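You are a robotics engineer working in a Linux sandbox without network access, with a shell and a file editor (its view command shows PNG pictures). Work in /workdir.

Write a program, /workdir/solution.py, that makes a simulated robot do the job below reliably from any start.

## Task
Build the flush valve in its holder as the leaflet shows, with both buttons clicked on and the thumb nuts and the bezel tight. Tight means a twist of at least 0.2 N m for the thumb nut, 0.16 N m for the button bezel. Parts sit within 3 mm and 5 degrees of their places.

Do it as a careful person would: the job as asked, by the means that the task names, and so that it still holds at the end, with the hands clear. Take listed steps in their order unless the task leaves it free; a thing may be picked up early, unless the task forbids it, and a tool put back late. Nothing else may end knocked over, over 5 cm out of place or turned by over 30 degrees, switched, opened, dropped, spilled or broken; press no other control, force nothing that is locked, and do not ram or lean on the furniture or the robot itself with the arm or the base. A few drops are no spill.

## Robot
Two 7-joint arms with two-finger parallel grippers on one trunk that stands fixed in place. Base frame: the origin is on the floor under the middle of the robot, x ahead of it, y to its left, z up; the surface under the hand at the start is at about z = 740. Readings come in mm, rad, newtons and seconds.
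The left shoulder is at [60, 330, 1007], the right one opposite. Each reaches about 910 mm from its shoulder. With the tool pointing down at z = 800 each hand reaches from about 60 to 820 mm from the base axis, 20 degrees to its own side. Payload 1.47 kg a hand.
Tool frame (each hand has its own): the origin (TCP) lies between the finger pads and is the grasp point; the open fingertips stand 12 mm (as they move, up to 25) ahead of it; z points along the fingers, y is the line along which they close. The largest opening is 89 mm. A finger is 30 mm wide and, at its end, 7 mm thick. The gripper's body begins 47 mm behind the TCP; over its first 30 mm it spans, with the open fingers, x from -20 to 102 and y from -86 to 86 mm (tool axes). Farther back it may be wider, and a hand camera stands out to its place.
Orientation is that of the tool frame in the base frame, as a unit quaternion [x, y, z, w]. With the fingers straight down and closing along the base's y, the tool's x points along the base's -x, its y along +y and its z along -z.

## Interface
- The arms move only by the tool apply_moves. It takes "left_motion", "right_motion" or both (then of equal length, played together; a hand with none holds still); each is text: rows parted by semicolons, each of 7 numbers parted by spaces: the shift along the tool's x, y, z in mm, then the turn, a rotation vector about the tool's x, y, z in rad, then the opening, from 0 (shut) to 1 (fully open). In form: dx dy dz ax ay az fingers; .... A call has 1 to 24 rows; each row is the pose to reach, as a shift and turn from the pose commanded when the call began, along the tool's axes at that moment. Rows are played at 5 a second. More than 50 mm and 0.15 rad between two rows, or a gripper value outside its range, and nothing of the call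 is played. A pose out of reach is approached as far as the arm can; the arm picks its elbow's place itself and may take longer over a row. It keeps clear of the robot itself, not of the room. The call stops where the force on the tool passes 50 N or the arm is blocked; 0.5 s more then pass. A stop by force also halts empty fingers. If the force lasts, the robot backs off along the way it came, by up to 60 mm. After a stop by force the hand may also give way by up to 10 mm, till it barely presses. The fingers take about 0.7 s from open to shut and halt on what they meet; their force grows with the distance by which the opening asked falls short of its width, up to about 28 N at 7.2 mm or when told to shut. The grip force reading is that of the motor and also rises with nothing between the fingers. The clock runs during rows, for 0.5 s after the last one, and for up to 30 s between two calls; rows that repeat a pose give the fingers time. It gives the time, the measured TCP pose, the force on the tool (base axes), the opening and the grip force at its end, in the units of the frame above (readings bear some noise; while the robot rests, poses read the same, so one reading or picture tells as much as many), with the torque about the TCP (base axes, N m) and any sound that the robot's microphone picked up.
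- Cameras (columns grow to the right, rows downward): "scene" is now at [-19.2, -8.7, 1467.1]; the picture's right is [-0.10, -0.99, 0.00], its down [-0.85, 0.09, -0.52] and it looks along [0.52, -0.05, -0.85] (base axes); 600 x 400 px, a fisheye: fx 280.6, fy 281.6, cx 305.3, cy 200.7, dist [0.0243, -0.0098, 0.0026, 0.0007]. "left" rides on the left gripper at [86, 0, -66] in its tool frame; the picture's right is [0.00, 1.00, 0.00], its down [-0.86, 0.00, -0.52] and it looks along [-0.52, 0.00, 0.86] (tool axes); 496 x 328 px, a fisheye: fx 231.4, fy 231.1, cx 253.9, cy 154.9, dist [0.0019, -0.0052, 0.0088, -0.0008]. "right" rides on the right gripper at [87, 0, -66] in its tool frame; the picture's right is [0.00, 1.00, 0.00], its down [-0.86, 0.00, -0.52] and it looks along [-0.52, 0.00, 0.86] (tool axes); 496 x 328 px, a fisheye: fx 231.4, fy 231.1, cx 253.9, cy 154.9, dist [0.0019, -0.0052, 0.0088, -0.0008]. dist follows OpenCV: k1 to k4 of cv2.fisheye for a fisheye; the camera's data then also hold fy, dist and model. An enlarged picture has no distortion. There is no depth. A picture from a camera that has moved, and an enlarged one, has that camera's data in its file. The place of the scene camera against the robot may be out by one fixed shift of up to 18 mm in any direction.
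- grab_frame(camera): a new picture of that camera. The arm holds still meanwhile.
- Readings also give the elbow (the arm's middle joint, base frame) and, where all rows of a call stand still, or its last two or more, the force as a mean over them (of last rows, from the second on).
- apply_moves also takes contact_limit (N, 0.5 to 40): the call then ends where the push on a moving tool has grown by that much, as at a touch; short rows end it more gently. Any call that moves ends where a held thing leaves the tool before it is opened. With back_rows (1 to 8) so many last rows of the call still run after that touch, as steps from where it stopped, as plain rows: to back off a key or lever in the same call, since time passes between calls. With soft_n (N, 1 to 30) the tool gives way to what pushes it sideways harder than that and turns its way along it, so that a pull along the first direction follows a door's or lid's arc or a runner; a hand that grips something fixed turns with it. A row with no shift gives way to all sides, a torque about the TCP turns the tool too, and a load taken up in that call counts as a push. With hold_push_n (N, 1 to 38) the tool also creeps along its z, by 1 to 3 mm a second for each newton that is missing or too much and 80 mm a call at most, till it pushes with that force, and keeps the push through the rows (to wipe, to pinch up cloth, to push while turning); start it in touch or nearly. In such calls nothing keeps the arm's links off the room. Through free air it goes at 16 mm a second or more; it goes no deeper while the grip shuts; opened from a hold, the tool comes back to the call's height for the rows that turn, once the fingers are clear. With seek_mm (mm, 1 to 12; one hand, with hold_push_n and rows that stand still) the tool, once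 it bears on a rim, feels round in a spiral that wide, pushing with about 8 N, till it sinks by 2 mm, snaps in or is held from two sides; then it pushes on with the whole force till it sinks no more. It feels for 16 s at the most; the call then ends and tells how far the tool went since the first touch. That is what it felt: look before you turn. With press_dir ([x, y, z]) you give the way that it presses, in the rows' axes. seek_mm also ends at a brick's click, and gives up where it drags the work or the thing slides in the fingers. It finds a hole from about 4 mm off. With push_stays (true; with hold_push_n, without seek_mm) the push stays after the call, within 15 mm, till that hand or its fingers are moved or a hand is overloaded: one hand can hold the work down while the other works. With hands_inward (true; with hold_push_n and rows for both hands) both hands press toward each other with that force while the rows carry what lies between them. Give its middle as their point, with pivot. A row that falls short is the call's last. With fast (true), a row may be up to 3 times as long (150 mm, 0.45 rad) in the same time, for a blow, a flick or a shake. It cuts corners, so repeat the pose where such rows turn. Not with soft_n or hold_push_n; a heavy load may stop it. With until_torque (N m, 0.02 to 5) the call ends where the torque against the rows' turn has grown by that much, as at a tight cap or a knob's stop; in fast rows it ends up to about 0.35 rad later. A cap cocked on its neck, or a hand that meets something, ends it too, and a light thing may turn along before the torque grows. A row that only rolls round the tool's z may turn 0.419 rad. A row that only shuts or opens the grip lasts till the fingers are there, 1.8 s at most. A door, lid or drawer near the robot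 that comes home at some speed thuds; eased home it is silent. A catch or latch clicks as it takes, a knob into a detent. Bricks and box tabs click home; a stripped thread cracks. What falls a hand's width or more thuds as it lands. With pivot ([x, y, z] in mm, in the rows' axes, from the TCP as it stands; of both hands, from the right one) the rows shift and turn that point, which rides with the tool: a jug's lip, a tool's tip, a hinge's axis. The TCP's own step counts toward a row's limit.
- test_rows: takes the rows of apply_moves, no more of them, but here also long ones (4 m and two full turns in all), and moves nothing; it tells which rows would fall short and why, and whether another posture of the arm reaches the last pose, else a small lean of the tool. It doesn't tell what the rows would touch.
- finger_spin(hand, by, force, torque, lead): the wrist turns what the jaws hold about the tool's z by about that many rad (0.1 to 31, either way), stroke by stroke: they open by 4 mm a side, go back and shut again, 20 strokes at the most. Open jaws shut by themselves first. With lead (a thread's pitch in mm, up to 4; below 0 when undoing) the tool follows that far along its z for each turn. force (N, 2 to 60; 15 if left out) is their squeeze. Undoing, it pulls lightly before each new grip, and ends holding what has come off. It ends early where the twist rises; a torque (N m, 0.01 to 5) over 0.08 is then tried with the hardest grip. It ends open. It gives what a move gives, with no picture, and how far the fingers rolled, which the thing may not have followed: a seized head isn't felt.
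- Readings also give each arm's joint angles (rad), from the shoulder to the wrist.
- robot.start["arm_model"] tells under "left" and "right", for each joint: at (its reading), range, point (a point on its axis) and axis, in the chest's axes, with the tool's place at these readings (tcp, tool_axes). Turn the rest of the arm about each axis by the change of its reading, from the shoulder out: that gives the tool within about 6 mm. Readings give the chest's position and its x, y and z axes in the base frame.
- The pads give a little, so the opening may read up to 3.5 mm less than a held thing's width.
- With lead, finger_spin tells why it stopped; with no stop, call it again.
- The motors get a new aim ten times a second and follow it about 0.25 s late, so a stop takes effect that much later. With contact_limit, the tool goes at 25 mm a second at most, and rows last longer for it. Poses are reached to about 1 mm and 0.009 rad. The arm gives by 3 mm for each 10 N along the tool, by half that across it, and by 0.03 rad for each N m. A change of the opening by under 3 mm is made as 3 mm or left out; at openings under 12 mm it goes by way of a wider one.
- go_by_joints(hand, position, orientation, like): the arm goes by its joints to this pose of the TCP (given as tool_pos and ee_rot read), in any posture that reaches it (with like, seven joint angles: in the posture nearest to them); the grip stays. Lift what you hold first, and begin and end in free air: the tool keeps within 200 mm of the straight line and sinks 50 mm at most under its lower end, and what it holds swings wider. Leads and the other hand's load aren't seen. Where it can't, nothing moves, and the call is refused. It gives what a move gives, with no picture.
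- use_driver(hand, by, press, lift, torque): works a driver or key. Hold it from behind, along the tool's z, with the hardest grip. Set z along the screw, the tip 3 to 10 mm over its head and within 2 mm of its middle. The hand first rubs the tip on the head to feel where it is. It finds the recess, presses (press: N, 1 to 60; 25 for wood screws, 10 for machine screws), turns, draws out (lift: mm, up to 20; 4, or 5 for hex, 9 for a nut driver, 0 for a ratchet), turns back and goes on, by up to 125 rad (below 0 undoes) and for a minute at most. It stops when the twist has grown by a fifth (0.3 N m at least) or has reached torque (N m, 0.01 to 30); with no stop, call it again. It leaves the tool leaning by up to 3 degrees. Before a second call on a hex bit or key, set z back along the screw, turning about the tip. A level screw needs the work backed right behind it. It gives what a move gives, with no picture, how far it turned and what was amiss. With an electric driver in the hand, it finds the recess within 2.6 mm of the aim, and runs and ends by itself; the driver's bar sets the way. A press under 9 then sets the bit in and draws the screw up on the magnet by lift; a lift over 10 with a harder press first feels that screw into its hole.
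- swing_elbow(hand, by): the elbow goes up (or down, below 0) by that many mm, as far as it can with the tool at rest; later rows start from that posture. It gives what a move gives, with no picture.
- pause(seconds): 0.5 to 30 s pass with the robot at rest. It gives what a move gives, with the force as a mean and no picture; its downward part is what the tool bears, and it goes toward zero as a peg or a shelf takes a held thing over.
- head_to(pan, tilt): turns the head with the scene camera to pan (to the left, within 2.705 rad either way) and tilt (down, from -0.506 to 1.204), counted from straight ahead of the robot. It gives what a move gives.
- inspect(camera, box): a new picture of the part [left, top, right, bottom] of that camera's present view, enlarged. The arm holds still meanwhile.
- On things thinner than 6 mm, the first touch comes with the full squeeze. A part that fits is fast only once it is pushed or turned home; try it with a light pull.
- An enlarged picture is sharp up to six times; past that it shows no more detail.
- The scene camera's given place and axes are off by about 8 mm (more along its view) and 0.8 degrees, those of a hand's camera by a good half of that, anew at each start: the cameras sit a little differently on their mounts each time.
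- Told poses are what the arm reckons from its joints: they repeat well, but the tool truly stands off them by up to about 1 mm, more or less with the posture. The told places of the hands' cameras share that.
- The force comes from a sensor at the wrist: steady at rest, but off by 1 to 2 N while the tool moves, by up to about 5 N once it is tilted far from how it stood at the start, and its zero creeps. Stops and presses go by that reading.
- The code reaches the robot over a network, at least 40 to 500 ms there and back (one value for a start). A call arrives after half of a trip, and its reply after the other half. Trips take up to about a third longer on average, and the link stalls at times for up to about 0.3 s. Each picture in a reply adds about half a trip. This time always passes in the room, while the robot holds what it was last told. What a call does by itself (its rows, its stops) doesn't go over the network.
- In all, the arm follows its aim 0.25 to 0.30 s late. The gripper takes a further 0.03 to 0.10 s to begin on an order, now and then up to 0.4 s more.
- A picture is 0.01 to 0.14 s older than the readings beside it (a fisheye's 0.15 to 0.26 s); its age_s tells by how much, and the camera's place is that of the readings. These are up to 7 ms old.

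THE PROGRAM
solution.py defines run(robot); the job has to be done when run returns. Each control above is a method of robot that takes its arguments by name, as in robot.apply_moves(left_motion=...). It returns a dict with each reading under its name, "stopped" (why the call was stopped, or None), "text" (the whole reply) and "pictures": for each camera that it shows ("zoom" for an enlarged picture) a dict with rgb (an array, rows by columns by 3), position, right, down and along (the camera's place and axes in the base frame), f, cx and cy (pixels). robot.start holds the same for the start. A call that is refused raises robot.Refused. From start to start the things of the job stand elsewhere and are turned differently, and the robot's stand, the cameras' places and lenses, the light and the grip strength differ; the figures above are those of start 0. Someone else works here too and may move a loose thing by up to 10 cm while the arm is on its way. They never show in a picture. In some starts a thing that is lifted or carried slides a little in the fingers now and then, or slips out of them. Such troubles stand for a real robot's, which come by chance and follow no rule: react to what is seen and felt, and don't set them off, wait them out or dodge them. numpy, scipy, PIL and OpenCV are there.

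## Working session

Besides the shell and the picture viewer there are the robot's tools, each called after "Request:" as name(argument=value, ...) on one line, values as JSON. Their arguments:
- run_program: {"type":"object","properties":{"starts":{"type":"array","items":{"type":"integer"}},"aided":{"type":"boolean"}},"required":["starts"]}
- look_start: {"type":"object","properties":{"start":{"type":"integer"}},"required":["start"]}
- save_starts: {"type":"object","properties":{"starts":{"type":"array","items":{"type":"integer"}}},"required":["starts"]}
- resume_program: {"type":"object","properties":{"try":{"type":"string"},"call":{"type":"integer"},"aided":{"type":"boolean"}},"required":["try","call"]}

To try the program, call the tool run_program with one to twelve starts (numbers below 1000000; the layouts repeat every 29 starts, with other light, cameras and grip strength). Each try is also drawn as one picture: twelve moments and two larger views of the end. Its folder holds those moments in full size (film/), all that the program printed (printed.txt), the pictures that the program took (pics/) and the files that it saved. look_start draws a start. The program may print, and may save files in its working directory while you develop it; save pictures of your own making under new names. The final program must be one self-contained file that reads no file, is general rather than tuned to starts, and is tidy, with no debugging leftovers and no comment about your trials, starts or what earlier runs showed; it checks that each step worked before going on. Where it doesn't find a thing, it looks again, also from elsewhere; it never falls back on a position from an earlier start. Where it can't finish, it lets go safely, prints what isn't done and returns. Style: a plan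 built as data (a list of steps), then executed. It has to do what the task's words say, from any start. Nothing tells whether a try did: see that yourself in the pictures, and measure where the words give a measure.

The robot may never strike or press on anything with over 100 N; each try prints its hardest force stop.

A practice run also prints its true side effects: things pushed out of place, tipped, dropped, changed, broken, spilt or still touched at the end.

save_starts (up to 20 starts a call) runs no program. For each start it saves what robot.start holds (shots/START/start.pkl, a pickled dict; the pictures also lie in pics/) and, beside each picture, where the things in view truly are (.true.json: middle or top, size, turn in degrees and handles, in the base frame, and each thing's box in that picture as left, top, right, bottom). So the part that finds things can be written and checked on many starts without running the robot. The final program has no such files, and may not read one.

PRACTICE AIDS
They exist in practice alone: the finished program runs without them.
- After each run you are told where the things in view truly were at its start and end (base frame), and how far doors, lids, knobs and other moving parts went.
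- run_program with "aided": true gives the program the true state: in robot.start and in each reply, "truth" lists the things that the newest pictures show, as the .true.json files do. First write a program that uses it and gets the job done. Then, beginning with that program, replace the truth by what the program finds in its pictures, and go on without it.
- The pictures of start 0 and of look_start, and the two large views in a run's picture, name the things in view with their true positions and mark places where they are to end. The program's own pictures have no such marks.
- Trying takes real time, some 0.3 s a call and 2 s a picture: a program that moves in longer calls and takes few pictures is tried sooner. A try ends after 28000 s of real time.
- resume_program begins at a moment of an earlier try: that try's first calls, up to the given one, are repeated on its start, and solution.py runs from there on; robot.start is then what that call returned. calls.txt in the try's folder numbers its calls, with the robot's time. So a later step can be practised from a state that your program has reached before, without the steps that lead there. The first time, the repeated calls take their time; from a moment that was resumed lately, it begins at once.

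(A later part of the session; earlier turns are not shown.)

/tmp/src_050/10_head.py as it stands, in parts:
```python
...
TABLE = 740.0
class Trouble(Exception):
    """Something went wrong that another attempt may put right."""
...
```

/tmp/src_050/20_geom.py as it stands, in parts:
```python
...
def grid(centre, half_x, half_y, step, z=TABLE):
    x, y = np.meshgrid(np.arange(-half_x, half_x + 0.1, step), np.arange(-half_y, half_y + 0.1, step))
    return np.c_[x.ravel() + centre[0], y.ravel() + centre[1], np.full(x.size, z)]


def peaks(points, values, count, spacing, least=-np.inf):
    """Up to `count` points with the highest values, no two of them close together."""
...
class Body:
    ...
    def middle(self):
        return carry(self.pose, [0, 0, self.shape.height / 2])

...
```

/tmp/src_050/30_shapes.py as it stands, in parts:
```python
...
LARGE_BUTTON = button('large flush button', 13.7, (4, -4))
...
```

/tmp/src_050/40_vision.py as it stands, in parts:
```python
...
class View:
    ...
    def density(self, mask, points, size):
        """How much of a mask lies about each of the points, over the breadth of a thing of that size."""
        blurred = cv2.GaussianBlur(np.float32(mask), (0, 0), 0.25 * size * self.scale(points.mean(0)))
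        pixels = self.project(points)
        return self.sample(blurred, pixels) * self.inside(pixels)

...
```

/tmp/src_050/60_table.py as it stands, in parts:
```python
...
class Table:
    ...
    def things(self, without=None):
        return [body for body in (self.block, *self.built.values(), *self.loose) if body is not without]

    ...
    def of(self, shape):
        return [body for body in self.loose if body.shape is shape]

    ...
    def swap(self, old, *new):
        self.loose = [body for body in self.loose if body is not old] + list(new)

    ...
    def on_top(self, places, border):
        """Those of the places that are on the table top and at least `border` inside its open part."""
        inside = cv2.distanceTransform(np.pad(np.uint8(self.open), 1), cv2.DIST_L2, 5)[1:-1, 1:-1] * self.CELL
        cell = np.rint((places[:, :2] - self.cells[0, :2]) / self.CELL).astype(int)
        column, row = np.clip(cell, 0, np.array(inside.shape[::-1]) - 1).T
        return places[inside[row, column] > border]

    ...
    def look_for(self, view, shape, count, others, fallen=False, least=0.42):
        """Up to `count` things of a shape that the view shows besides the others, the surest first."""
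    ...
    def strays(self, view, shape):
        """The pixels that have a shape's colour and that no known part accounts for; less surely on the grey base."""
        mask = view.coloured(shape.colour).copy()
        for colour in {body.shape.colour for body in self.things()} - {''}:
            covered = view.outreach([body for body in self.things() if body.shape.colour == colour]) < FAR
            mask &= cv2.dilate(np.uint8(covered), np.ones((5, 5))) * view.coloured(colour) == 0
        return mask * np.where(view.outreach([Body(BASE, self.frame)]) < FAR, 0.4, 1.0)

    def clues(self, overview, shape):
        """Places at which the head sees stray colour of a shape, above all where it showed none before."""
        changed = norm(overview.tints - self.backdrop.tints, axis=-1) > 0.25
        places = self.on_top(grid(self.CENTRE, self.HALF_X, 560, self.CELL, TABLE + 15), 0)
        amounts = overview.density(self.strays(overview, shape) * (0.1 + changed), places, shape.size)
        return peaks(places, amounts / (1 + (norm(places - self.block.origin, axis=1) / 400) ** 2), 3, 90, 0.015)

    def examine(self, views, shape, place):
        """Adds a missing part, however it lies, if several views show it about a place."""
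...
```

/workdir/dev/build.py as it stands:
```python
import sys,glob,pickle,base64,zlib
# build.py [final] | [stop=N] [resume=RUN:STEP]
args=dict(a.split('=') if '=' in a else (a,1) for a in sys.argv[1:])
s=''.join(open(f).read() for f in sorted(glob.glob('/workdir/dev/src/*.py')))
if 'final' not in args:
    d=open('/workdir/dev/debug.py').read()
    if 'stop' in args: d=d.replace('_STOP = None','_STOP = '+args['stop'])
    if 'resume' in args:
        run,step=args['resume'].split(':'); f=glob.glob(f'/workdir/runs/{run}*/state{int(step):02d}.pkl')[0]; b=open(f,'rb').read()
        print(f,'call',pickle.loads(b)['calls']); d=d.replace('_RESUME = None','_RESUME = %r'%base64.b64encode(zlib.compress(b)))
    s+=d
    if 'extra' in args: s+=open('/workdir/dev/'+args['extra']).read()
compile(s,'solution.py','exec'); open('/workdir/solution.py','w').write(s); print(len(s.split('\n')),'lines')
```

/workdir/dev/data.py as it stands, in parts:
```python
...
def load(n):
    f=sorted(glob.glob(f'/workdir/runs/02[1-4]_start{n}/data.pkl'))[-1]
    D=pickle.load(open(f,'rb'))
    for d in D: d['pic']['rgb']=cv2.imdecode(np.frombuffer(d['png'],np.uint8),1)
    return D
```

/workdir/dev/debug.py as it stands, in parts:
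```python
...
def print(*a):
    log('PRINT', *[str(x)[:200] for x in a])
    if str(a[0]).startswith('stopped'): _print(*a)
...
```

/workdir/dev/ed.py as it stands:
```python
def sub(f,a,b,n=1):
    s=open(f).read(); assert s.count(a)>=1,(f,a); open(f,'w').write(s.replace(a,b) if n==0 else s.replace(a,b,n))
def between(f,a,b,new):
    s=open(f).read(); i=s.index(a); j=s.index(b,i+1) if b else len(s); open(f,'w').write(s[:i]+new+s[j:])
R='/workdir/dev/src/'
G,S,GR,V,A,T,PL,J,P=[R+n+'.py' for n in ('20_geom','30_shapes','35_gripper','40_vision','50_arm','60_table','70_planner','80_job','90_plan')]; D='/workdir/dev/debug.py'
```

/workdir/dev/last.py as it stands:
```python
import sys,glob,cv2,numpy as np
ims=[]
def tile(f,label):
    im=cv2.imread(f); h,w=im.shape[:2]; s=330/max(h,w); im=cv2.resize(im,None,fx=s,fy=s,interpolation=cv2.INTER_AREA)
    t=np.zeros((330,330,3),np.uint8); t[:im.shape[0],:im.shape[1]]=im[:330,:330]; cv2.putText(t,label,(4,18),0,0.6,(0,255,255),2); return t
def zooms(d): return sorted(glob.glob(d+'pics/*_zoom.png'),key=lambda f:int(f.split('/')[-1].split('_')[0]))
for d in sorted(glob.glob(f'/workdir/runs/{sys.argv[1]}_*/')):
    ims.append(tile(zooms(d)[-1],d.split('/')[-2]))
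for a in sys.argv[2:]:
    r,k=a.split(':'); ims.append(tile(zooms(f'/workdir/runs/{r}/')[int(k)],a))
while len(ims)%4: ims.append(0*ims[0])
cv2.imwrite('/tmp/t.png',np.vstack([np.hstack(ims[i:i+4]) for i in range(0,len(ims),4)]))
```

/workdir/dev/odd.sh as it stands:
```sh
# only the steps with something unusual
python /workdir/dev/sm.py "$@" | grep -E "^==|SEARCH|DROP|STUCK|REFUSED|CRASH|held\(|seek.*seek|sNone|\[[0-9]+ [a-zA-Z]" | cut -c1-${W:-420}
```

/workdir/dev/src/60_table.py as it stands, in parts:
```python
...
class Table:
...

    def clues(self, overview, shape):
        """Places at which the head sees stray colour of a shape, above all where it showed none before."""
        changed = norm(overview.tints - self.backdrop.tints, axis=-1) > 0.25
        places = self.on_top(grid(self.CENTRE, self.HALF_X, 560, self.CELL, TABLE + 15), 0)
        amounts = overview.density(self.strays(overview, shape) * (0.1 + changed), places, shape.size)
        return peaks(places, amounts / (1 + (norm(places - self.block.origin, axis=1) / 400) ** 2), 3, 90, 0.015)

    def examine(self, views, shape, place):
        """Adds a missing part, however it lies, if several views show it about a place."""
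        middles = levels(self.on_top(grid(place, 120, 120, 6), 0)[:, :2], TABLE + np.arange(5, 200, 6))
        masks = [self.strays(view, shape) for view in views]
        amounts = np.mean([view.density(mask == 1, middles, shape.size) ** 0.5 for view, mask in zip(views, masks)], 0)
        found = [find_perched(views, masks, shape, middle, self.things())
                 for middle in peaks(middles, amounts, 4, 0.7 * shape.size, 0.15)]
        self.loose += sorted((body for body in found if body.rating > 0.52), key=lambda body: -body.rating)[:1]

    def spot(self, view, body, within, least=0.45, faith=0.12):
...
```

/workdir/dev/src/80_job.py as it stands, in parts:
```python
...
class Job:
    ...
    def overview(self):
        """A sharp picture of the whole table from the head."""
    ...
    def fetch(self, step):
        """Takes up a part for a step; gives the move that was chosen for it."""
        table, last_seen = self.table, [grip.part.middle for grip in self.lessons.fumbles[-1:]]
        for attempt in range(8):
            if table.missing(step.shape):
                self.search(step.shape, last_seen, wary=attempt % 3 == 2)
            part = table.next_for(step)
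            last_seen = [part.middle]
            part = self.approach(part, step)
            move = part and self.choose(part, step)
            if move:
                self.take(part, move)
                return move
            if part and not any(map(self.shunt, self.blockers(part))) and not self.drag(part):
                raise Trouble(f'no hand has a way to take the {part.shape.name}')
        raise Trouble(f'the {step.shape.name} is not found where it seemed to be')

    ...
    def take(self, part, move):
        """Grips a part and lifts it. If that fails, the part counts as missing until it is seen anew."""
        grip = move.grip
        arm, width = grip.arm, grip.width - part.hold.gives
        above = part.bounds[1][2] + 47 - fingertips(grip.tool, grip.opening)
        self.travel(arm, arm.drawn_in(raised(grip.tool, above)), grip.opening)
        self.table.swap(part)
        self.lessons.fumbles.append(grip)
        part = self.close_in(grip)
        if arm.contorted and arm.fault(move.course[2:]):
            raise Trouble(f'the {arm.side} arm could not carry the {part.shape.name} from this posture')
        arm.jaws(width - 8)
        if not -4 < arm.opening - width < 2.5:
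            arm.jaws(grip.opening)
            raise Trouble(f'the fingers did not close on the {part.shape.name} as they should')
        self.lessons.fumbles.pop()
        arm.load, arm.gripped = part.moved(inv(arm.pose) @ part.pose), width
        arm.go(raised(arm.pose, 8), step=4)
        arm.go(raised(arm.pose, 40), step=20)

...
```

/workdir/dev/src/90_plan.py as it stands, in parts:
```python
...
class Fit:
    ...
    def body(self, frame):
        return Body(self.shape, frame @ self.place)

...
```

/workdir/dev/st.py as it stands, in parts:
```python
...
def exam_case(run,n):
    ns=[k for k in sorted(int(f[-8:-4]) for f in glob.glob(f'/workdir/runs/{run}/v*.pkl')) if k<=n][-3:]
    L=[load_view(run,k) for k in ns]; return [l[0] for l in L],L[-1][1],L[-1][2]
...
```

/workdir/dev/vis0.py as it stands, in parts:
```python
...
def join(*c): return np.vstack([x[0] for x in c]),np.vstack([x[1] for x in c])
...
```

```bash
cd /workdir && cat > /tmp/e.py <<'EOF'
exec(open('/workdir/dev/ed.py').read())
between(T,"    def clues(self, overview, shape):","    def examine(",'''    def clues(self, overview, shape):
        """Places at which the head sees a shape, or stray colour of it, above all where it showed none before."""
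        seen = [body.middle for body in self.look_for(overview, shape, 1, self.things(), fallen=True)]
        changed = norm(overview.tints - self.backdrop.tints, axis=-1) > 0.25
        places = self.on_top(grid(self.CENTRE, self.HALF_X, 560, self.CELL, TABLE + 15), 0)
        amounts = overview.density(self.strays(overview, shape) * (0.1 + changed), places, shape.size)
        return seen + peaks(places, amounts / (1 + (norm(places - self.block.origin, axis=1) / 400) ** 2), 3, 90, 0.015)

''')
sub(T,'''        self.loose += sorted((body for body in found if body.rating > 0.52), key=lambda body: -body.rating)[:1]
''','''        found = [body for body in found if body.rating > 0.52 and len(self.on_top(body.middle[None], 15))]
        self.loose += sorted(found, key=lambda body: -body.rating)[:1]
''')
sub(J,'''                raise Trouble(f'no hand has a way to take the {part.shape.name}')
''','''                table.swap(part)
                raise Trouble(f'no hand has a way to take the {part.shape.name}')
''')
EOF
python /tmp/e.py && python dev/build.py && cat > /tmp/t1.py <<'EOF'
exec(open('/workdir/dev/st.py').read())
views,tb,D=exam_case('054_start60',758)
print(tb.on_top(np.array([[841.7,333.2,758.7]]),15), tb.on_top(np.array([[841.7,333.2,758.7]]),0))
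o=tb.open; ys=range(95,118); print('\n'.join('%4d '%(tb.cells[0,0]+10*x)+''.join('.' if o[y,x] else '#' for y in range(5,146)) for x in range(76,8,-3)))
tb.loose=[b for b in tb.loose if b.shape is not LARGE_BUTTON]
tb.examine(views,LARGE_BUTTON,np.array([725,454.6,740])); print([(b.middle,b.rating) for b in tb.of(LARGE_BUTTON)])
EOF
python /tmp/t1.py
```

```text
2495 lines
[] []
 910 #..................................................................#############################################............................#
 880 #..................................................................#################...########################.............................#
 850 #........................................................................................#####################..............................#
 820 #...........................................................................................................................................#
 790 #...........................................................................................................................................#
 760 #...........................................................................................................................................#
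 730 #...........................................................................................................................................#
 700 #...........................................................................................................................................#
 670 #...........................................................................................................................................#
 640 ###.......................................................................................................................................###
 610 #####....................................................................................................................................####
 580 #####....................................................................................................................................####
 550 #...........................................................................................................................................#
 520 #...........................................................................................................................................#
 490 #...........................................................................................................................................#
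 460 #...........................................................................................................................................#
 430 #...........................................................................................................................................#
 400 #...........................................................................................................................................#
 370 #...........................................................................................................................................#
 340 #############################################################################################################################################
 310 #############################################################################################################################################
 280 #############################################################################################################################################
 250 #############################################################################################################################################
[]
```

```bash
cd /workdir && sed -n '570,576p' runs/054_start60/calls.txt | xargs; python dev/build.py resume=054_start60:17
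```

```text
570 1176.5 s apply_moves 571 1178.8 s apply_moves 572 1180.3 s apply_moves 573 1180.5 s test_rows 574 1183.3 s apply_moves 575 1184.6 s pause 576 1184.9 s inspect
/workdir/runs/054_start60/state17.pkl call 549
2495 lines
```

Request:
resume_program(try="054_start60", call=580, aided=true)

```text
start 60: the program ran to its end; ended at 1730 s after 285 calls; force stops 0; side effects: none; picture: runs/055_start60/film.png
truly, at the start (base frame, mm): valve seal middle [429.0, -53.0, 748.0], turned 3.0 degrees; overflow tube middle [763.0, 130.0, 789.0], turned 60.0 degrees; large float middle [670.0, 169.0, 753.0], turned -87.0 degrees; float collar middle [702.0, 5.0, 747.0], turned -163.0 degrees; small float middle [625.0, 385.0, 751.0], turned 167.0 degrees; float collar middle [602.0, 243.0, 747.0], turned 121.0 degrees; column spacer middle [753.0, -259.0, 790.0], turned 64.0 degrees; push rod middle [565.0, -266.0, 763.0], turned -90.0 degrees; column spacer middle [449.0, -422.0, 790.0], turned -16.0 degrees; push rod middle [565.0, -314.0, 763.0], turned -90.0 degrees; valve bridge middle [466.0, 98.0, 755.0], turned 59.0 degrees; thumb nut middle [639.0, -182.0, 747.0], turned 171.0 degrees; thumb nut middle [505.0, -307.0, 747.0], turned -151.0 degrees; small flush button middle [525.0, -140.0, 749.0], turned -87.0 degrees; large flush button middle [753.0, -381.0, 752.0], turned 99.0 degrees; button bezel middle [819.0, -152.0, 756.0], turned 10.0 degrees
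truly, at the end (base frame, mm): valve seal middle [594.0, 0.0, 790.0], turned 21.0 degrees; overflow tube middle [594.0, -1.0, 835.0], turned 47.0 degrees; large float middle [594.0, -1.0, 805.0], turned -98.0 degrees; float collar middle [595.0, -1.0, 825.0], turned -130.0 degrees; small float middle [594.0, -1.0, 844.0], turned 141.0 degrees; float collar middle [594.0, -1.0, 862.0], turned 107.0 degrees; column spacer middle [595.0, 61.0, 826.0], turned 79.0 degrees; push rod middle [596.0, 11.0, 907.0], turned -60.0 degrees; column spacer middle [596.0, -73.0, 826.0], turned 36.0 degrees; push rod middle [596.0, -13.0, 907.0], turned -29.0 degrees; valve bridge middle [596.0, -6.0, 891.0], turned -89.0 degrees; thumb nut middle [594.0, 62.0, 892.0], turned -173.0 degrees; thumb nut middle [596.0, -72.0, 892.0], turned -133.0 degrees; small flush button middle [595.0, 11.0, 919.0], turned -88.0 degrees; large flush button middle [596.0, -10.0, 919.0], turned -89.0 degrees; button bezel middle [596.0, -1.0, 912.0], turned 28.0 degrees
```

```bash
cd /workdir && W=400 bash dev/odd.sh 055; python dev/build.py final && awk 'length>120{print FILENAME": "FNR": "length}' solution.py; grep -n -i -E "truth|pickle|open\(|debug|start [0-9]|trial" solution.py; rm -rf /tmp/src_056; cp -r dev/src /tmp/src_056; cp solution.py /tmp/solution_056.py; python - <<'EOF'
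import ast,re,collections
s=open('/workdir/solution.py').read(); t=ast.parse(s)
names=[n.name for n in ast.walk(t) if isinstance(n,(ast.FunctionDef,ast.ClassDef))]+[a.asname or a.name for n in ast.walk(t) if isinstance(n,(ast.Import,ast.ImportFrom)) for a in n.names]+[x.id for n in t.body if isinstance(n,ast.Assign) for g in n.targets for x in ast.walk(g) if isinstance(x,ast.Name)]
c=collections.Counter(re.findall(r'\w+',s)); print('unused:',[n for n in names if c[n]<2])
EOF
```

```text
== 055_start60
17@550: SEARCH(555) [559 PRINT buttons swapped -0.27] [564 PRINT buttons swapped -0.20] R45> [577 the large flush button does not lie as it seemed to] SEARCH(578) R60> held(606 r0.99 d4) L0 ok s-2.0/.97
2337 lines
unused: []
```

Request:
run_program(starts=[100,203,306,409,512,615,718,821,924,1027])

```text
start 100: the program ran to its end; ended at 1761 s after 800 calls; force stops 0; side effects: none; picture: runs/056_start100/film.png
truly, at the start (base frame, mm): valve seal middle [508.0, 57.0, 748.0], turned -106.0 degrees; overflow tube middle [578.0, 333.0, 789.0], turned 82.0 degrees; large float middle [516.0, 144.0, 753.0], turned 170.0 degrees; float collar middle [708.0, -8.0, 747.0], turned 60.0 degrees; small float middle [600.0, 94.0, 751.0], turned 131.0 degrees; float collar middle [611.0, 241.0, 747.0], turned 16.0 degrees; column spacer middle [689.0, -116.0, 790.0], turned 76.0 degrees; push rod middle [565.0, -316.0, 763.0], turned -90.0 degrees; column spacer middle [793.0, -255.0, 790.0], turned 17.0 degrees; push rod middle [565.0, -364.0, 763.0], turned -90.0 degrees; valve bridge middle [427.0, 10.0, 755.0], turned -92.0 degrees; thumb nut middle [559.0, -242.0, 747.0], turned 150.0 degrees; thumb nut middle [599.0, -430.0, 747.0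], turned 54.0 degrees; small flush button middle [721.0, -213.0, 749.0], turned 114.0 degrees; large flush button middle [592.0, -186.0, 752.0], turned 92.0 degrees; button bezel middle [507.0, -411.0, 756.0], turned 110.0 degrees
truly, at the end (base frame, mm): valve seal middle [594.0, -50.0, 790.0], turned -110.0 degrees; overflow tube middle [595.0, -50.0, 835.0], turned 54.0 degrees; large float middle [594.0, -50.0, 805.0], turned 159.0 degrees; float collar middle [594.0, -49.0, 826.0], turned 78.0 degrees; small float middle [595.0, -49.0, 844.0], turned 103.0 degrees; float collar middle [595.0, -49.0, 863.0], turned -11.0 degrees; column spacer middle [594.0, 12.0, 826.0], turned 91.0 degrees; push rod middle [594.0, -37.0, 907.0], turned -60.0 degrees; column spacer middle [596.0, -121.0, 826.0], turned 31.0 degrees; push rod middle [595.0, -60.0, 907.0], turned -16.0 degrees; valve bridge middle [595.0, -54.0, 891.0], turned -89.0 degrees; thumb nut middle [594.0, 13.0, 892.0], turned 169.0 degrees; thumb nut middle [596.0, -121.0, 892.0], turned 76.0 degrees; small flush button middle [594.0, -37.0, 919.0], turned -89.0 degrees; large flush button middle [595.0, -58.0, 919.0], turned -90.0 degrees; button bezel middle [595.0, -49.0, 912.0], turned 157.0 degrees
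done: find the holder and the parts
done: make room about the holder
push the seal onto its seat: the valve seal does not lie as it seemed to
done: push the seal onto its seat
done: put the overflow tube on the seal
done: put the large float on the tube
done: put the first collar on the tube
done: put the small float on the tube
done: put the second collar on the tube
done: put a spacer on its column
done: put a spacer on its column
done: put the bridge on the columns
done: put a thumb nut on its column
done: tighten the thumb nut
done: put a thumb nut on its column
done: tighten the thumb nut
done: put a push rod into the bridge
done: put a push rod into the bridge
done: put the large button on its rod
done: click the button on
done: put the small button on its rod
done: click the button on
done: put the bezel over the buttons
done: tighten the bezel
done: let go and take the hands clear

start 203: the program ran to its end; ended at 2051 s after 872 calls; force stops 0; side effects: none; picture: runs/056_start203/film.png
truly, at the start (base frame, mm): valve seal middle [436.0, 218.0, 748.0], turned 138.0 degrees; overflow tube middle [662.0, 234.0, 789.0], turned -7.0 degrees; large float middle [573.0, 275.0, 753.0], turned 86.0 degrees; float collar middle [553.0, 161.0, 747.0], turned 123.0 degrees; small float middle [724.0, 34.0, 751.0], turned 97.0 degrees; float collar middle [578.0, 352.0, 747.0], turned 17.0 degrees; column spacer middle [683.0, 101.0, 790.0], turned -64.0 degrees; push rod middle [565.0, -266.0, 763.0], turned -90.0 degrees; column spacer middle [683.0, -153.0, 790.0], turned 174.0 degrees; push rod middle [565.0, -314.0, 763.0], turned -90.0 degrees; valve bridge middle [496.0, -42.0, 755.0], turned -99.0 degrees; thumb nut middle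 [631.0, -218.0, 747.0], turned -66.0 degrees; thumb nut middle [734.0, -110.0, 747.0], turned -101.0 degrees; small flush button middle [513.0, -218.0, 749.0], turned -94.0 degrees; large flush button middle [497.0, -333.0, 752.0], turned 127.0 degrees; button bezel middle [704.0, -393.0, 756.0], turned 129.0 degrees
truly, at the end (base frame, mm): valve seal middle [595.0, 0.0, 790.0], turned 125.0 degrees; overflow tube middle [594.0, -1.0, 835.0], turned 126.0 degrees; large float middle [594.0, -1.0, 805.0], turned 51.0 degrees; float collar middle [594.0, -1.0, 825.0], turned 104.0 degrees; small float middle [594.0, -1.0, 844.0], turned 101.0 degrees; float collar middle [595.0, -1.0, 862.0], turned -15.0 degrees; column spacer middle [594.0, 62.0, 826.0], turned -81.0 degrees; push rod middle [595.0, 12.0, 907.0], turned -61.0 degrees; column spacer middle [596.0, -72.0, 826.0], turned -168.0 degrees; push rod middle [595.0, -12.0, 907.0], turned -29.0 degrees; valve bridge middle [595.0, -5.0, 891.0], turned -89.0 degrees; thumb nut middle [596.0, -72.0, 892.0], turned -60.0 degrees; thumb nut middle [594.0, 62.0, 892.0], turned -68.0 degrees; small flush button middle [594.0, 12.0, 919.0], turned -90.0 degrees; large flush button middle [595.0, -9.0, 919.0], turned -90.0 degrees; button bezel middle [595.0, 0.0, 912.0], turned 159.0 degrees
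done: find the holder and the parts
done: make room about the holder
done: push the seal onto its seat
put the overflow tube on the seal: the overflow tube has slipped out of the fingers
done: put the overflow tube on the seal
done: put the large float on the tube
done: put the first collar on the tube
done: put the small float on the tube
done: put the second collar on the tube
done: put a spacer on its column
done: put a spacer on its column
done: put the bridge on the columns
done: put a thumb nut on its column
done: tighten the thumb nut
done: put a thumb nut on its column
done: tighten the thumb nut
done: put a push rod into the bridge
done: put a push rod into the bridge
done: put the large button on its rod
done: click the button on
done: put the small button on its rod
done: click the button on
done: put the bezel over the buttons
done: tighten the bezel
done: let go and take the hands clear

start 306: the program ran to its end; ended at 1686 s after 799 calls; force stops 0; side effects: none; picture: runs/056_start306/film.png
truly, at the start (base frame, mm): valve seal middle [435.0, 488.0, 748.0], turned 29.0 degrees; overflow tube middle [550.0, 478.0, 789.0], turned 57.0 degrees; large float middle [518.0, 371.0, 753.0], turned -29.0 degrees; float collar middle [656.0, 299.0, 747.0], turned -102.0 degrees; small float middle [557.0, 271.0, 751.0], turned -105.0 degrees; float collar middle [670.0, 90.0, 747.0], turned -1.0 degrees; column spacer middle [595.0, -271.0, 790.0], turned -97.0 degrees; push rod middle [565.0, -166.0, 763.0], turned -90.0 degrees; column spacer middle [674.0, -68.0, 790.0], turned -96.0 degrees; push rod middle [565.0, -214.0, 763.0], turned -90.0 degrees; valve bridge middle [470.0, -67.0, 755.0], turned 166.0 degrees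; thumb nut middle [745.0, -106.0, 747.0], turned -103.0 degrees; thumb nut middle [610.0, -52.0, 747.0], turned 35.0 degrees; small flush button middle [431.0, -151.0, 749.0], turned 173.0 degrees; large flush button middle [481.0, -265.0, 752.0], turned -92.0 degrees; button bezel middle [809.0, 1.0, 756.0], turned -24.0 degrees
truly, at the end (base frame, mm): valve seal middle [594.0, 99.0, 790.0], turned -30.0 degrees; overflow tube middle [595.0, 99.0, 835.0], turned 12.0 degrees; large float middle [595.0, 98.0, 805.0], turned -59.0 degrees; float collar middle [595.0, 99.0, 862.0], turned -115.0 degrees; small float middle [595.0, 98.0, 844.0], turned -118.0 degrees; float collar middle [595.0, 98.0, 825.0], turned -30.0 degrees; column spacer middle [596.0, 28.0, 826.0], turned -68.0 degrees; push rod middle [595.0, 112.0, 907.0], turned -57.0 degrees; column spacer middle [595.0, 162.0, 826.0], turned -81.0 degrees; push rod middle [595.0, 88.0, 907.0], turned -89.0 degrees; valve bridge middle [595.0, 95.0, 891.0], turned -89.0 degrees; thumb nut middle [596.0, 27.0, 892.0], turned -100.0 degrees; thumb nut middle [594.0, 161.0, 892.0], turned 25.0 degrees; small flush button middle [594.0, 112.0, 919.0], turned -88.0 degrees; large flush button middle [595.0, 91.0, 919.0], turned -90.0 degrees; button bezel middle [595.0, 100.0, 912.0], turned -10.0 degrees
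done: find the holder and the parts
done: make room about the holder
done: push the seal onto its seat
done: put the overflow tube on the seal
done: put the large float on the tube
done: put the first collar on the tube
done: put the small float on the tube
done: put the second collar on the tube
done: put a spacer on its column
done: put a spacer on its column
done: put the bridge on the columns
done: put a thumb nut on its column
done: tighten the thumb nut
done: put a thumb nut on its column
done: tighten the thumb nut
done: put a push rod into the bridge
done: put a push rod into the bridge
done: put the large button on its rod
done: click the button on
done: put the small button on its rod
done: click the button on
done: put the bezel over the buttons
done: tighten the bezel
done: let go and take the hands clear

start 409: the program ran to its end; ended at 1533 s after 816 calls; force stops 0; side effects: none; picture: runs/056_start409/film.png
truly, at the start (base frame, mm): valve seal middle [428.0, 431.0, 748.0], turned 40.0 degrees; overflow tube middle [660.0, 176.0, 789.0], turned 142.0 degrees; large float middle [561.0, 539.0, 753.0], turned 163.0 degrees; float collar middle [423.0, 113.0, 747.0], turned 140.0 degrees; small float middle [602.0, 428.0, 751.0], turned 108.0 degrees; float collar middle [627.0, 265.0, 747.0], turned -5.0 degrees; column spacer middle [795.0, -112.0, 790.0], turned -12.0 degrees; push rod middle [515.0, -116.0, 763.0], turned -90.0 degrees; column spacer middle [690.0, 64.0, 790.0], turned 80.0 degrees; push rod middle [515.0, -164.0, 763.0], turned -90.0 degrees; valve bridge middle [430.0, 258.0, 755.0], turned -90.0 degrees; thumb nut middle [735.0, -255.0, 747.0], turned 47.0 degrees; thumb nut middle [365.0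, 204.0, 747.0], turned -45.0 degrees; small flush button middle [396.0, -81.0, 749.0], turned 152.0 degrees; large flush button middle [587.0, -2.0, 752.0], turned 21.0 degrees; button bezel middle [509.0, -245.0, 756.0], turned -175.0 degrees
truly, at the end (base frame, mm): valve seal middle [545.0, 150.0, 790.0], turned -49.0 degrees; overflow tube middle [545.0, 149.0, 835.0], turned 141.0 degrees; large float middle [545.0, 149.0, 805.0], turned 118.0 degrees; float collar middle [546.0, 150.0, 826.0], turned 141.0 degrees; small float middle [545.0, 149.0, 844.0], turned 79.0 degrees; float collar middle [546.0, 149.0, 863.0], turned -15.0 degrees; column spacer middle [546.0, 77.0, 826.0], turned 19.0 degrees; push rod middle [545.0, 162.0, 907.0], turned -62.0 degrees; column spacer middle [544.0, 211.0, 826.0], turned 108.0 degrees; push rod middle [545.0, 138.0, 907.0], turned -106.0 degrees; valve bridge middle [545.0, 145.0, 891.0], turned -90.0 degrees; thumb nut middle [546.0, 77.0, 892.0], turned 64.0 degrees; thumb nut middle [544.0, 211.0, 892.0], turned -69.0 degrees; small flush button middle [545.0, 162.0, 919.0], turned -89.0 degrees; large flush button middle [545.0, 140.0, 919.0], turned -89.0 degrees; button bezel middle [545.0, 150.0, 912.0], turned -143.0 degrees
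done: find the holder and the parts
done: make room about the holder
push the seal onto its seat: the valve seal has slipped out of the fingers
done: push the seal onto its seat
done: put the overflow tube on the seal
done: put the large float on the tube
done: put the first collar on the tube
done: put the small float on the tube
done: put the second collar on the tube
done: put a spacer on its column
done: put a spacer on its column
done: put the bridge on the columns
done: put a thumb nut on its column
done: tighten the thumb nut
done: put a thumb nut on its column
done: tighten the thumb nut
done: put a push rod into the bridge
done: put a push rod into the bridge
done: put the large button on its rod
done: click the button on
done: put the small button on its rod
done: click the button on
done: put the bezel over the buttons
done: tighten the bezel
done: let go and take the hands clear

start 512: the program ran to its end; ended at 1559 s after 745 calls; force stops 0; side effects: none; picture: runs/056_start512/film.png
truly, at the start (base frame, mm): valve seal middle [446.0, 302.0, 748.0], turned -101.0 degrees; overflow tube middle [730.0, -126.0, 789.0], turned -81.0 degrees; large float middle [533.0, 320.0, 753.0], turned -163.0 degrees; float collar middle [621.0, 108.0, 747.0], turned 124.0 degrees; small float middle [666.0, 188.0, 751.0], turned 123.0 degrees; float collar middle [721.0, 62.0, 747.0], turned 167.0 degrees; column spacer middle [493.0, -163.0, 790.0], turned 56.0 degrees; push rod middle [565.0, -316.0, 763.0], turned -90.0 degrees; column spacer middle [432.0, -143.0, 790.0], turned 163.0 degrees; push rod middle [565.0, -364.0, 763.0], turned -90.0 degrees; valve bridge middle [497.0, 110.0, 755.0], turned 89.0 degrees; thumb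 nut middle [682.0, 3.0, 747.0], turned 129.0 degrees; thumb nut middle [665.0, -137.0, 747.0], turned 128.0 degrees; small flush button middle [551.0, -195.0, 749.0], turned 179.0 degrees; large flush button middle [442.0, -452.0, 752.0], turned -17.0 degrees; button bezel middle [677.0, -390.0, 756.0], turned -83.0 degrees
truly, at the end (base frame, mm): valve seal middle [594.0, -51.0, 790.0], turned -126.0 degrees; overflow tube middle [595.0, -51.0, 835.0], turned -64.0 degrees; large float middle [595.0, -50.0, 805.0], turned 168.0 degrees; float collar middle [596.0, -50.0, 825.0], turned 111.0 degrees; small float middle [595.0, -50.0, 844.0], turned 110.0 degrees; float collar middle [595.0, -50.0, 862.0], turned 153.0 degrees; column spacer middle [595.0, -122.0, 826.0], turned 59.0 degrees; push rod middle [595.0, -38.0, 907.0], turned -59.0 degrees; column spacer middle [593.0, 11.0, 826.0], turned -179.0 degrees; push rod middle [595.0, -62.0, 907.0], turned -15.0 degrees; valve bridge middle [595.0, -55.0, 891.0], turned -89.0 degrees; thumb nut middle [594.0, 12.0, 892.0], turned 57.0 degrees; thumb nut middle [596.0, -122.0, 892.0], turned 131.0 degrees; small flush button middle [595.0, -38.0, 919.0], turned -89.0 degrees; large flush button middle [595.0, -60.0, 919.0], turned -90.0 degrees; button bezel middle [595.0, -50.0, 912.0], turned -51.0 degrees
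done: find the holder and the parts
done: make room about the holder
done: push the seal onto its seat
done: put the overflow tube on the seal
done: put the large float on the tube
done: put the first collar on the tube
done: put the small float on the tube
done: put the second collar on the tube
done: put a spacer on its column
done: put a spacer on its column
done: put the bridge on the columns
done: put a thumb nut on its column
done: tighten the thumb nut
done: put a thumb nut on its column
done: tighten the thumb nut
done: put a push rod into the bridge
done: put a push rod into the bridge
done: put the large button on its rod
done: click the button on
done: put the small button on its rod
done: click the button on
done: put the bezel over the buttons
done: tighten the bezel
done: let go and take the hands clear

start 615: the program ran to its end; ended at 1692 s after 804 calls; force stops 0; side effects: none; picture: runs/056_start615/film.png
truly, at the start (base frame, mm): valve seal middle [632.0, 218.0, 748.0], turned 67.0 degrees; overflow tube middle [444.0, 387.0, 789.0], turned -170.0 degrees; large float middle [493.0, 215.0, 753.0], turned -59.0 degrees; float collar middle [739.0, 278.0, 747.0], turned 124.0 degrees; small float middle [569.0, 367.0, 751.0], turned 34.0 degrees; float collar middle [645.0, 134.0, 747.0], turned 14.0 degrees; column spacer middle [447.0, -196.0, 790.0], turned 149.0 degrees; push rod middle [565.0, -266.0, 763.0], turned -90.0 degrees; column spacer middle [726.0, -11.0, 790.0], turned -48.0 degrees; push rod middle [565.0, -314.0, 763.0], turned -90.0 degrees; valve bridge middle [467.0, -75.0, 755.0], turned -119.0 degrees; thumb nut middle [471.0, -269.0, 747.0], turned 5.0 degrees; thumb nut middle [669.0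, -265.0, 747.0], turned 39.0 degrees; small flush button middle [611.0, -275.0, 749.0], turned 46.0 degrees; large flush button middle [717.0, -90.0, 752.0], turned 104.0 degrees; button bezel middle [594.0, -159.0, 756.0], turned 89.0 degrees
truly, at the end (base frame, mm): valve seal middle [595.0, 0.0, 790.0], turned 38.0 degrees; overflow tube middle [595.0, 0.0, 835.0], turned 144.0 degrees; large float middle [596.0, 0.0, 805.0], turned -72.0 degrees; float collar middle [595.0, 0.0, 862.0], turned 129.0 degrees; small float middle [595.0, 0.0, 844.0], turned 7.0 degrees; float collar middle [595.0, 0.0, 825.0], turned 47.0 degrees; column spacer middle [595.0, -72.0, 826.0], turned 146.0 degrees; push rod middle [594.0, 12.0, 907.0], turned -100.0 degrees; column spacer middle [594.0, 62.0, 826.0], turned -45.0 degrees; push rod middle [595.0, -12.0, 907.0], turned -27.0 degrees; valve bridge middle [595.0, -5.0, 891.0], turned -90.0 degrees; thumb nut middle [596.0, -72.0, 892.0], turned -153.0 degrees; thumb nut middle [594.0, 62.0, 892.0], turned 66.0 degrees; small flush button middle [595.0, 12.0, 919.0], turned -87.0 degrees; large flush button middle [595.0, -9.0, 919.0], turned -90.0 degrees; button bezel middle [595.0, 0.0, 912.0], turned 165.0 degrees
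done: find the holder and the parts
done: make room about the holder
done: push the seal onto its seat
done: put the overflow tube on the seal
done: put the large float on the tube
done: put the first collar on the tube
done: put the small float on the tube
done: put the second collar on the tube
done: put a spacer on its column
done: put a spacer on its column
done: put the bridge on the columns
done: put a thumb nut on its column
done: tighten the thumb nut
put a thumb nut on its column: the thumb nut has slipped out of the fingers
done: put a thumb nut on its column
done: tighten the thumb nut
done: put a push rod into the bridge
done: put a push rod into the bridge
done: put the large button on its rod
done: click the button on
done: put the small button on its rod
done: click the button on
done: put the bezel over the buttons
done: tighten the bezel
done: let go and take the hands clear

start 718: the program ran to its end; ended at 1758 s after 835 calls; force stops 0; side effects: none; picture: runs/056_start718/film.png
truly, at the start (base frame, mm): valve seal middle [495.0, 168.0, 748.0], turned -28.0 degrees; overflow tube middle [683.0, 203.0, 789.0], turned 5.0 degrees; large float middle [519.0, 283.0, 753.0], turned 48.0 degrees; float collar middle [706.0, 104.0, 747.0], turned 6.0 degrees; small float middle [808.0, 61.0, 751.0], turned -52.0 degrees; float collar middle [646.0, 339.0, 747.0], turned -119.0 degrees; column spacer middle [672.0, -203.0, 790.0], turned 97.0 degrees; push rod middle [615.0, -316.0, 763.0], turned -90.0 degrees; column spacer middle [724.0, -65.0, 790.0], turned -126.0 degrees; push rod middle [615.0, -364.0, 763.0], turned -90.0 degrees; valve bridge middle [527.0, -107.0, 755.0], turned 101.0 degrees; thumb nut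 middle [562.0, -274.0, 747.0], turned -161.0 degrees; thumb nut middle [568.0, 11.0, 747.0], turned -90.0 degrees; small flush button middle [497.0, 89.0, 749.0], turned 144.0 degrees; large flush button middle [927.0, -300.0, 752.0], turned -48.0 degrees; button bezel middle [520.0, -388.0, 756.0], turned 15.0 degrees
truly, at the end (base frame, mm): valve seal middle [644.0, -51.0, 790.0], turned -43.0 degrees; overflow tube middle [644.0, -50.0, 835.0], turned -22.0 degrees; large float middle [644.0, -50.0, 805.0], turned 24.0 degrees; float collar middle [644.0, -50.0, 825.0], turned -5.0 degrees; small float middle [645.0, -50.0, 844.0], turned -50.0 degrees; float collar middle [645.0, -51.0, 862.0], turned -144.0 degrees; column spacer middle [645.0, -123.0, 826.0], turned 166.0 degrees; push rod middle [645.0, -39.0, 907.0], turned -63.0 degrees; column spacer middle [644.0, 11.0, 826.0], turned -90.0 degrees; push rod middle [645.0, -63.0, 907.0], turned -14.0 degrees; valve bridge middle [645.0, -56.0, 891.0], turned -89.0 degrees; thumb nut middle [646.0, -123.0, 892.0], turned -159.0 degrees; thumb nut middle [644.0, 11.0, 892.0], turned -131.0 degrees; small flush button middle [644.0, -39.0, 919.0], turned -88.0 degrees; large flush button middle [645.0, -60.0, 919.0], turned -90.0 degrees; button bezel middle [645.0, -51.0, 912.0], turned 48.0 degrees
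done: find the holder and the parts
done: make room about the holder
done: push the seal onto its seat
done: put the overflow tube on the seal
done: put the large float on the tube
done: put the first collar on the tube
done: put the small float on the tube
done: put the second collar on the tube
done: put a spacer on its column
done: put a spacer on its column
done: put the bridge on the columns
done: put a thumb nut on its column
done: tighten the thumb nut
done: put a thumb nut on its column
done: tighten the thumb nut
done: put a push rod into the bridge
done: put a push rod into the bridge
done: put the large button on its rod
done: click the button on
done: put the small button on its rod
done: click the button on
done: put the bezel over the buttons
done: tighten the bezel
done: let go and take the hands clear

start 821: the program ran to its end; ended at 1773 s after 802 calls; force stops 0; side effects: none; picture: runs/056_start821/film.png
truly, at the start (base frame, mm): valve seal middle [648.0, 303.0, 748.0], turned -4.0 degrees; overflow tube middle [761.0, 305.0, 789.0], turned 140.0 degrees; large float middle [554.0, 406.0, 753.0], turned 100.0 degrees; float collar middle [779.0, 152.0, 747.0], turned 134.0 degrees; small float middle [796.0, 396.0, 751.0], turned 87.0 degrees; float collar middle [726.0, 580.0, 747.0], turned -104.0 degrees; column spacer middle [731.0, -125.0, 790.0], turned -145.0 degrees; column spacer middle [697.0, -21.0, 790.0], turned 12.0 degrees; push rod middle [665.0, -164.0, 763.0], turned -90.0 degrees; valve bridge middle [554.0, 96.0, 755.0], turned -169.0 degrees; thumb nut middle [555.0, -8.0, 747.0], turned -14.0 degrees; thumb nut middle [572.0, 232.0, 747.0], turned -98.0 degrees; small flush button middle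 [871.0, -78.0, 749.0], turned -169.0 degrees; large flush button middle [569.0, -140.0, 752.0], turned -82.0 degrees; button bezel middle [720.0, -286.0, 756.0], turned 88.0 degrees; valve base middle [695.0, 145.0, 822.0], turned -90.0 degrees
truly, at the end (base frame, mm): valve seal middle [694.0, 150.0, 790.0], turned -20.0 degrees; overflow tube middle [695.0, 150.0, 835.0], turned 124.0 degrees; large float middle [695.0, 151.0, 805.0], turned 71.0 degrees; float collar middle [696.0, 151.0, 862.0], turned 122.0 degrees; small float middle [695.0, 151.0, 844.0], turned 49.0 degrees; float collar middle [696.0, 151.0, 825.0], turned -146.0 degrees; column spacer middle [696.0, 79.0, 826.0], turned -131.0 degrees; column spacer middle [694.0, 212.0, 826.0], turned 28.0 degrees; push rod middle [694.0, 139.0, 907.0], turned -120.0 degrees; valve bridge middle [695.0, 146.0, 891.0], turned -89.0 degrees; thumb nut middle [696.0, 78.0, 892.0], turned -11.0 degrees; thumb nut middle [694.0, 212.0, 892.0], turned -110.0 degrees; small flush button middle [694.0, 163.0, 919.0], turned -89.0 degrees; large flush button middle [695.0, 141.0, 919.0], turned -89.0 degrees; button bezel middle [695.0, 151.0, 912.0], turned 105.0 degrees
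done: find the holder and the parts
done: make room about the holder
done: push the seal onto its seat
done: put the overflow tube on the seal
done: put the large float on the tube
done: put the first collar on the tube
done: put the small float on the tube
done: put the second collar on the tube
done: put a spacer on its column
done: put a spacer on its column
done: put the bridge on the columns
done: put a thumb nut on its column
done: tighten the thumb nut
done: put a thumb nut on its column
done: tighten the thumb nut
done: put a push rod into the bridge
done: put a push rod into the bridge
done: put the large button on its rod
done: click the button on
done: put the small button on its rod
done: click the button on
done: put the bezel over the buttons
done: tighten the bezel
done: let go and take the hands clear

start 924: the program ran to its end; ended at 1752 s after 810 calls; force stops 0; side effects: none; picture: runs/056_start924/film.png
truly, at the start (base frame, mm): valve seal middle [521.0, 394.0, 748.0], turned -139.0 degrees; overflow tube middle [552.0, 290.0, 789.0], turned 147.0 degrees; large float middle [755.0, 290.0, 753.0], turned -123.0 degrees; float collar middle [759.0, 459.0, 747.0], turned -137.0 degrees; small float middle [814.0, 7.0, 751.0], turned 130.0 degrees; float collar middle [667.0, 253.0, 747.0], turned -27.0 degrees; column spacer middle [815.0, -190.0, 790.0], turned -72.0 degrees; column spacer middle [515.0, -102.0, 790.0], turned -35.0 degrees; valve bridge middle [499.0, 125.0, 755.0], turned -123.0 degrees; thumb nut middle [660.0, -314.0, 747.0], turned -131.0 degrees; thumb nut middle [620.0, -34.0, 747.0], turned 159.0 degrees; small flush button middle [684.0, -34.0, 749.0], turned -64.0 degrees; large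 flush button middle [577.0, -89.0, 752.0], turned 104.0 degrees; button bezel middle [752.0, -326.0, 756.0], turned -14.0 degrees
truly, at the end (base frame, mm): valve seal middle [645.0, 100.0, 790.0], turned -169.0 degrees; overflow tube middle [645.0, 100.0, 835.0], turned 133.0 degrees; large float middle [645.0, 101.0, 805.0], turned -137.0 degrees; float collar middle [645.0, 101.0, 862.0], turned -157.0 degrees; small float middle [645.0, 101.0, 844.0], turned 162.0 degrees; float collar middle [645.0, 101.0, 825.0], turned -48.0 degrees; column spacer middle [646.0, 28.0, 826.0], turned -55.0 degrees; column spacer middle [644.0, 162.0, 826.0], turned -4.0 degrees; valve bridge middle [644.0, 95.0, 891.0], turned -89.0 degrees; thumb nut middle [646.0, 28.0, 892.0], turned -114.0 degrees; thumb nut middle [644.0, 162.0, 892.0], turned 118.0 degrees; small flush button middle [644.0, 112.0, 919.0], turned -90.0 degrees; large flush button middle [644.0, 91.0, 919.0], turned -89.0 degrees; button bezel middle [644.0, 100.0, 912.0], turned 3.0 degrees
done: find the holder and the parts
done: make room about the holder
push the seal onto its seat: the valve seal does not lie as it seemed to
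done: push the seal onto its seat
done: put the overflow tube on the seal
done: put the large float on the tube
done: put the first collar on the tube
done: put the small float on the tube
done: put the second collar on the tube
done: put a spacer on its column
done: put a spacer on its column
done: put the bridge on the columns
done: put a thumb nut on its column
done: tighten the thumb nut
done: put a thumb nut on its column
done: tighten the thumb nut
done: put a push rod into the bridge
done: put a push rod into the bridge
done: put the large button on its rod
done: click the button on
done: put the small button on its rod
done: click the button on
done: put the bezel over the buttons
done: tighten the bezel
done: let go and take the hands clear

start 1027: the program ran to its end; ended at 2011 s after 809 calls; force stops 0; side effects: flush full on the floor; picture: runs/056_start1027/film.png
truly, at the start (base frame, mm): valve seal middle [566.0, 153.0, 748.0], turned -26.0 degrees; overflow tube middle [776.0, 29.0, 789.0], turned -155.0 degrees; large float middle [655.0, 246.0, 753.0], turned 114.0 degrees; float collar middle [458.0, 152.0, 747.0], turned 168.0 degrees; small float middle [475.0, 235.0, 751.0], turned 122.0 degrees; float collar middle [618.0, 324.0, 747.0], turned 142.0 degrees; column spacer middle [512.0, -244.0, 790.0], turned 153.0 degrees; push rod middle [565.0, -266.0, 763.0], turned -90.0 degrees; column spacer middle [560.0, -136.0, 790.0], turned -114.0 degrees; valve bridge middle [434.0, 11.0, 755.0], turned 106.0 degrees; thumb nut middle [430.0, -117.0, 747.0], turned -71.0 degrees; thumb nut middle [616.0, -230.0, 747.0], turned 161.0 degrees; small flush button middle [411.0, -298.0, 749.0], turned 86.0 degrees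; large flush button middle [839.0, -301.0, 752.0], turned 178.0 degrees; button bezel middle [762.0, -270.0, 756.0], turned -78.0 degrees; valve base middle [595.0, -5.0, 822.0], turned -90.0 degrees
truly, at the end (base frame, mm): valve seal middle [594.0, 1.0, 790.0], turned -38.0 degrees; overflow tube middle [595.0, 0.0, 835.0], turned -154.0 degrees; large float middle [595.0, 0.0, 805.0], turned 113.0 degrees; float collar middle [595.0, 1.0, 825.0], turned 154.0 degrees; small float middle [594.0, 0.0, 844.0], turned 107.0 degrees; float collar middle [593.0, 0.0, 862.0], turned 115.0 degrees; column spacer middle [594.0, -72.0, 826.0], turned 166.0 degrees; push rod middle [593.0, 12.0, 907.0], turned -60.0 degrees; column spacer middle [594.0, 63.0, 826.0], turned -97.0 degrees; valve bridge middle [594.0, -5.0, 891.0], turned -90.0 degrees; thumb nut middle [594.0, 62.0, 892.0], turned -82.0 degrees; thumb nut middle [594.0, -72.0, 892.0], turned 162.0 degrees; small flush button middle [411.0, -298.0, 749.0], turned 86.0 degrees; large flush button middle [204.0, -14.0, 12.0], turned -56.0 degrees; button bezel middle [762.0, -270.0, 756.0], turned -78.0 degrees
done: find the holder and the parts
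done: make room about the holder
done: push the seal onto its seat
done: put the overflow tube on the seal
done: put the large float on the tube
done: put the first collar on the tube
done: put the small float on the tube
done: put the second collar on the tube
done: put a spacer on its column
done: put a spacer on its column
done: put the bridge on the columns
done: put a thumb nut on its column
done: tighten the thumb nut
done: put a thumb nut on its column
done: tighten the thumb nut
done: put a push rod into the bridge
done: put a push rod into the bridge
put the large button on its rod: the large flush button has slipped out of the fingers
stopped: the large flush button is nowhere to be seen
not done: put the large button on its rod; click the button on; put the small button on its rod; click the button on; put the bezel over the buttons; tighten the bezel
done: let go and take the hands clear
```

```bash
cd /workdir && cmp solution.py /tmp/solution_056.py && cmp solution.py runs/056_start100/solution.py && echo same; python - <<'EOF'
import glob,json,numpy as np
d='/workdir/runs/056_start1027/'
z=sorted(glob.glob(d+'pics/*_zoom.json'),key=lambda f:int(f.split('/')[-1].split('_')[0]))
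calls=[l.split() for l in open(d+'calls.txt')]; ins=[c for c in calls if c[-1]=='inspect']
heads=[k for k,f in enumerate(z) if json.load(open(f))['position'][2]>1350]; print(heads)
for k in range(heads[6]-8,heads[6]+1):
    j=json.load(open(z[k])); print(k,ins[k][:2],np.round(j['position']),np.round(j['along'],2))
a=int(ins[heads[6]-4][0]); print(' '.join('%s:%s:%s'%(c[0],c[1],c[-1][:5]) for c in calls[a:a+22]))
EOF
python dev/last.py 056 056_start821:-36 056_start924:-36
```

```text
same
[0, 1, 2, 3, 4, 5, 105, 106, 107, 108, 109, 110]
97 ['557', '1340.5'] [ 880. -300.  875.] [-0.02  0.   -1.  ]
98 ['565', '1356.8'] [434.  42. 945.] [ 0.01 -0.02 -1.  ]
99 ['573', '1374.5'] [520.   1. 965.] [-0.51  0.   -0.86]
100 ['575', '1377.8'] [520.   1. 965.] [-0.51  0.   -0.86]
101 ['582', '1390.9'] [520.  -2. 867.] [-0.52  0.03 -0.86]
102 ['586', '1397.1'] [519.  -2. 844.] [-0.52  0.03 -0.86]
103 ['598', '1419.7'] [ 669.  -54. 1084.] [-0.46  0.25 -0.85]
104 ['602', '1427.8'] [ 592.   74. 1084.] [ 0.01 -0.52 -0.86]
105 ['606', '1436.5'] [ -10.   -0. 1476.] [ 0.61 -0.   -0.79]
583:1392.8:apply 584:1395.1:apply 585:1396.6:pause 586:1397.1:inspe 587:1399.1:apply 588:1401.1:apply 589:1402.8:apply 590:1404.4:apply 591:1406.4:apply 592:1408.4:apply 593:1409.0:test_ 594:1413.0:apply 595:1413.5:test_ 596:1417.6:apply 597:1419.2:pause 598:1419.7:inspe 599:1420.7:test_ 600:1425.8:apply 601:1427.3:pause 602:1427.8:inspe 603:1432.9:apply 604:1434.4:head_
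```

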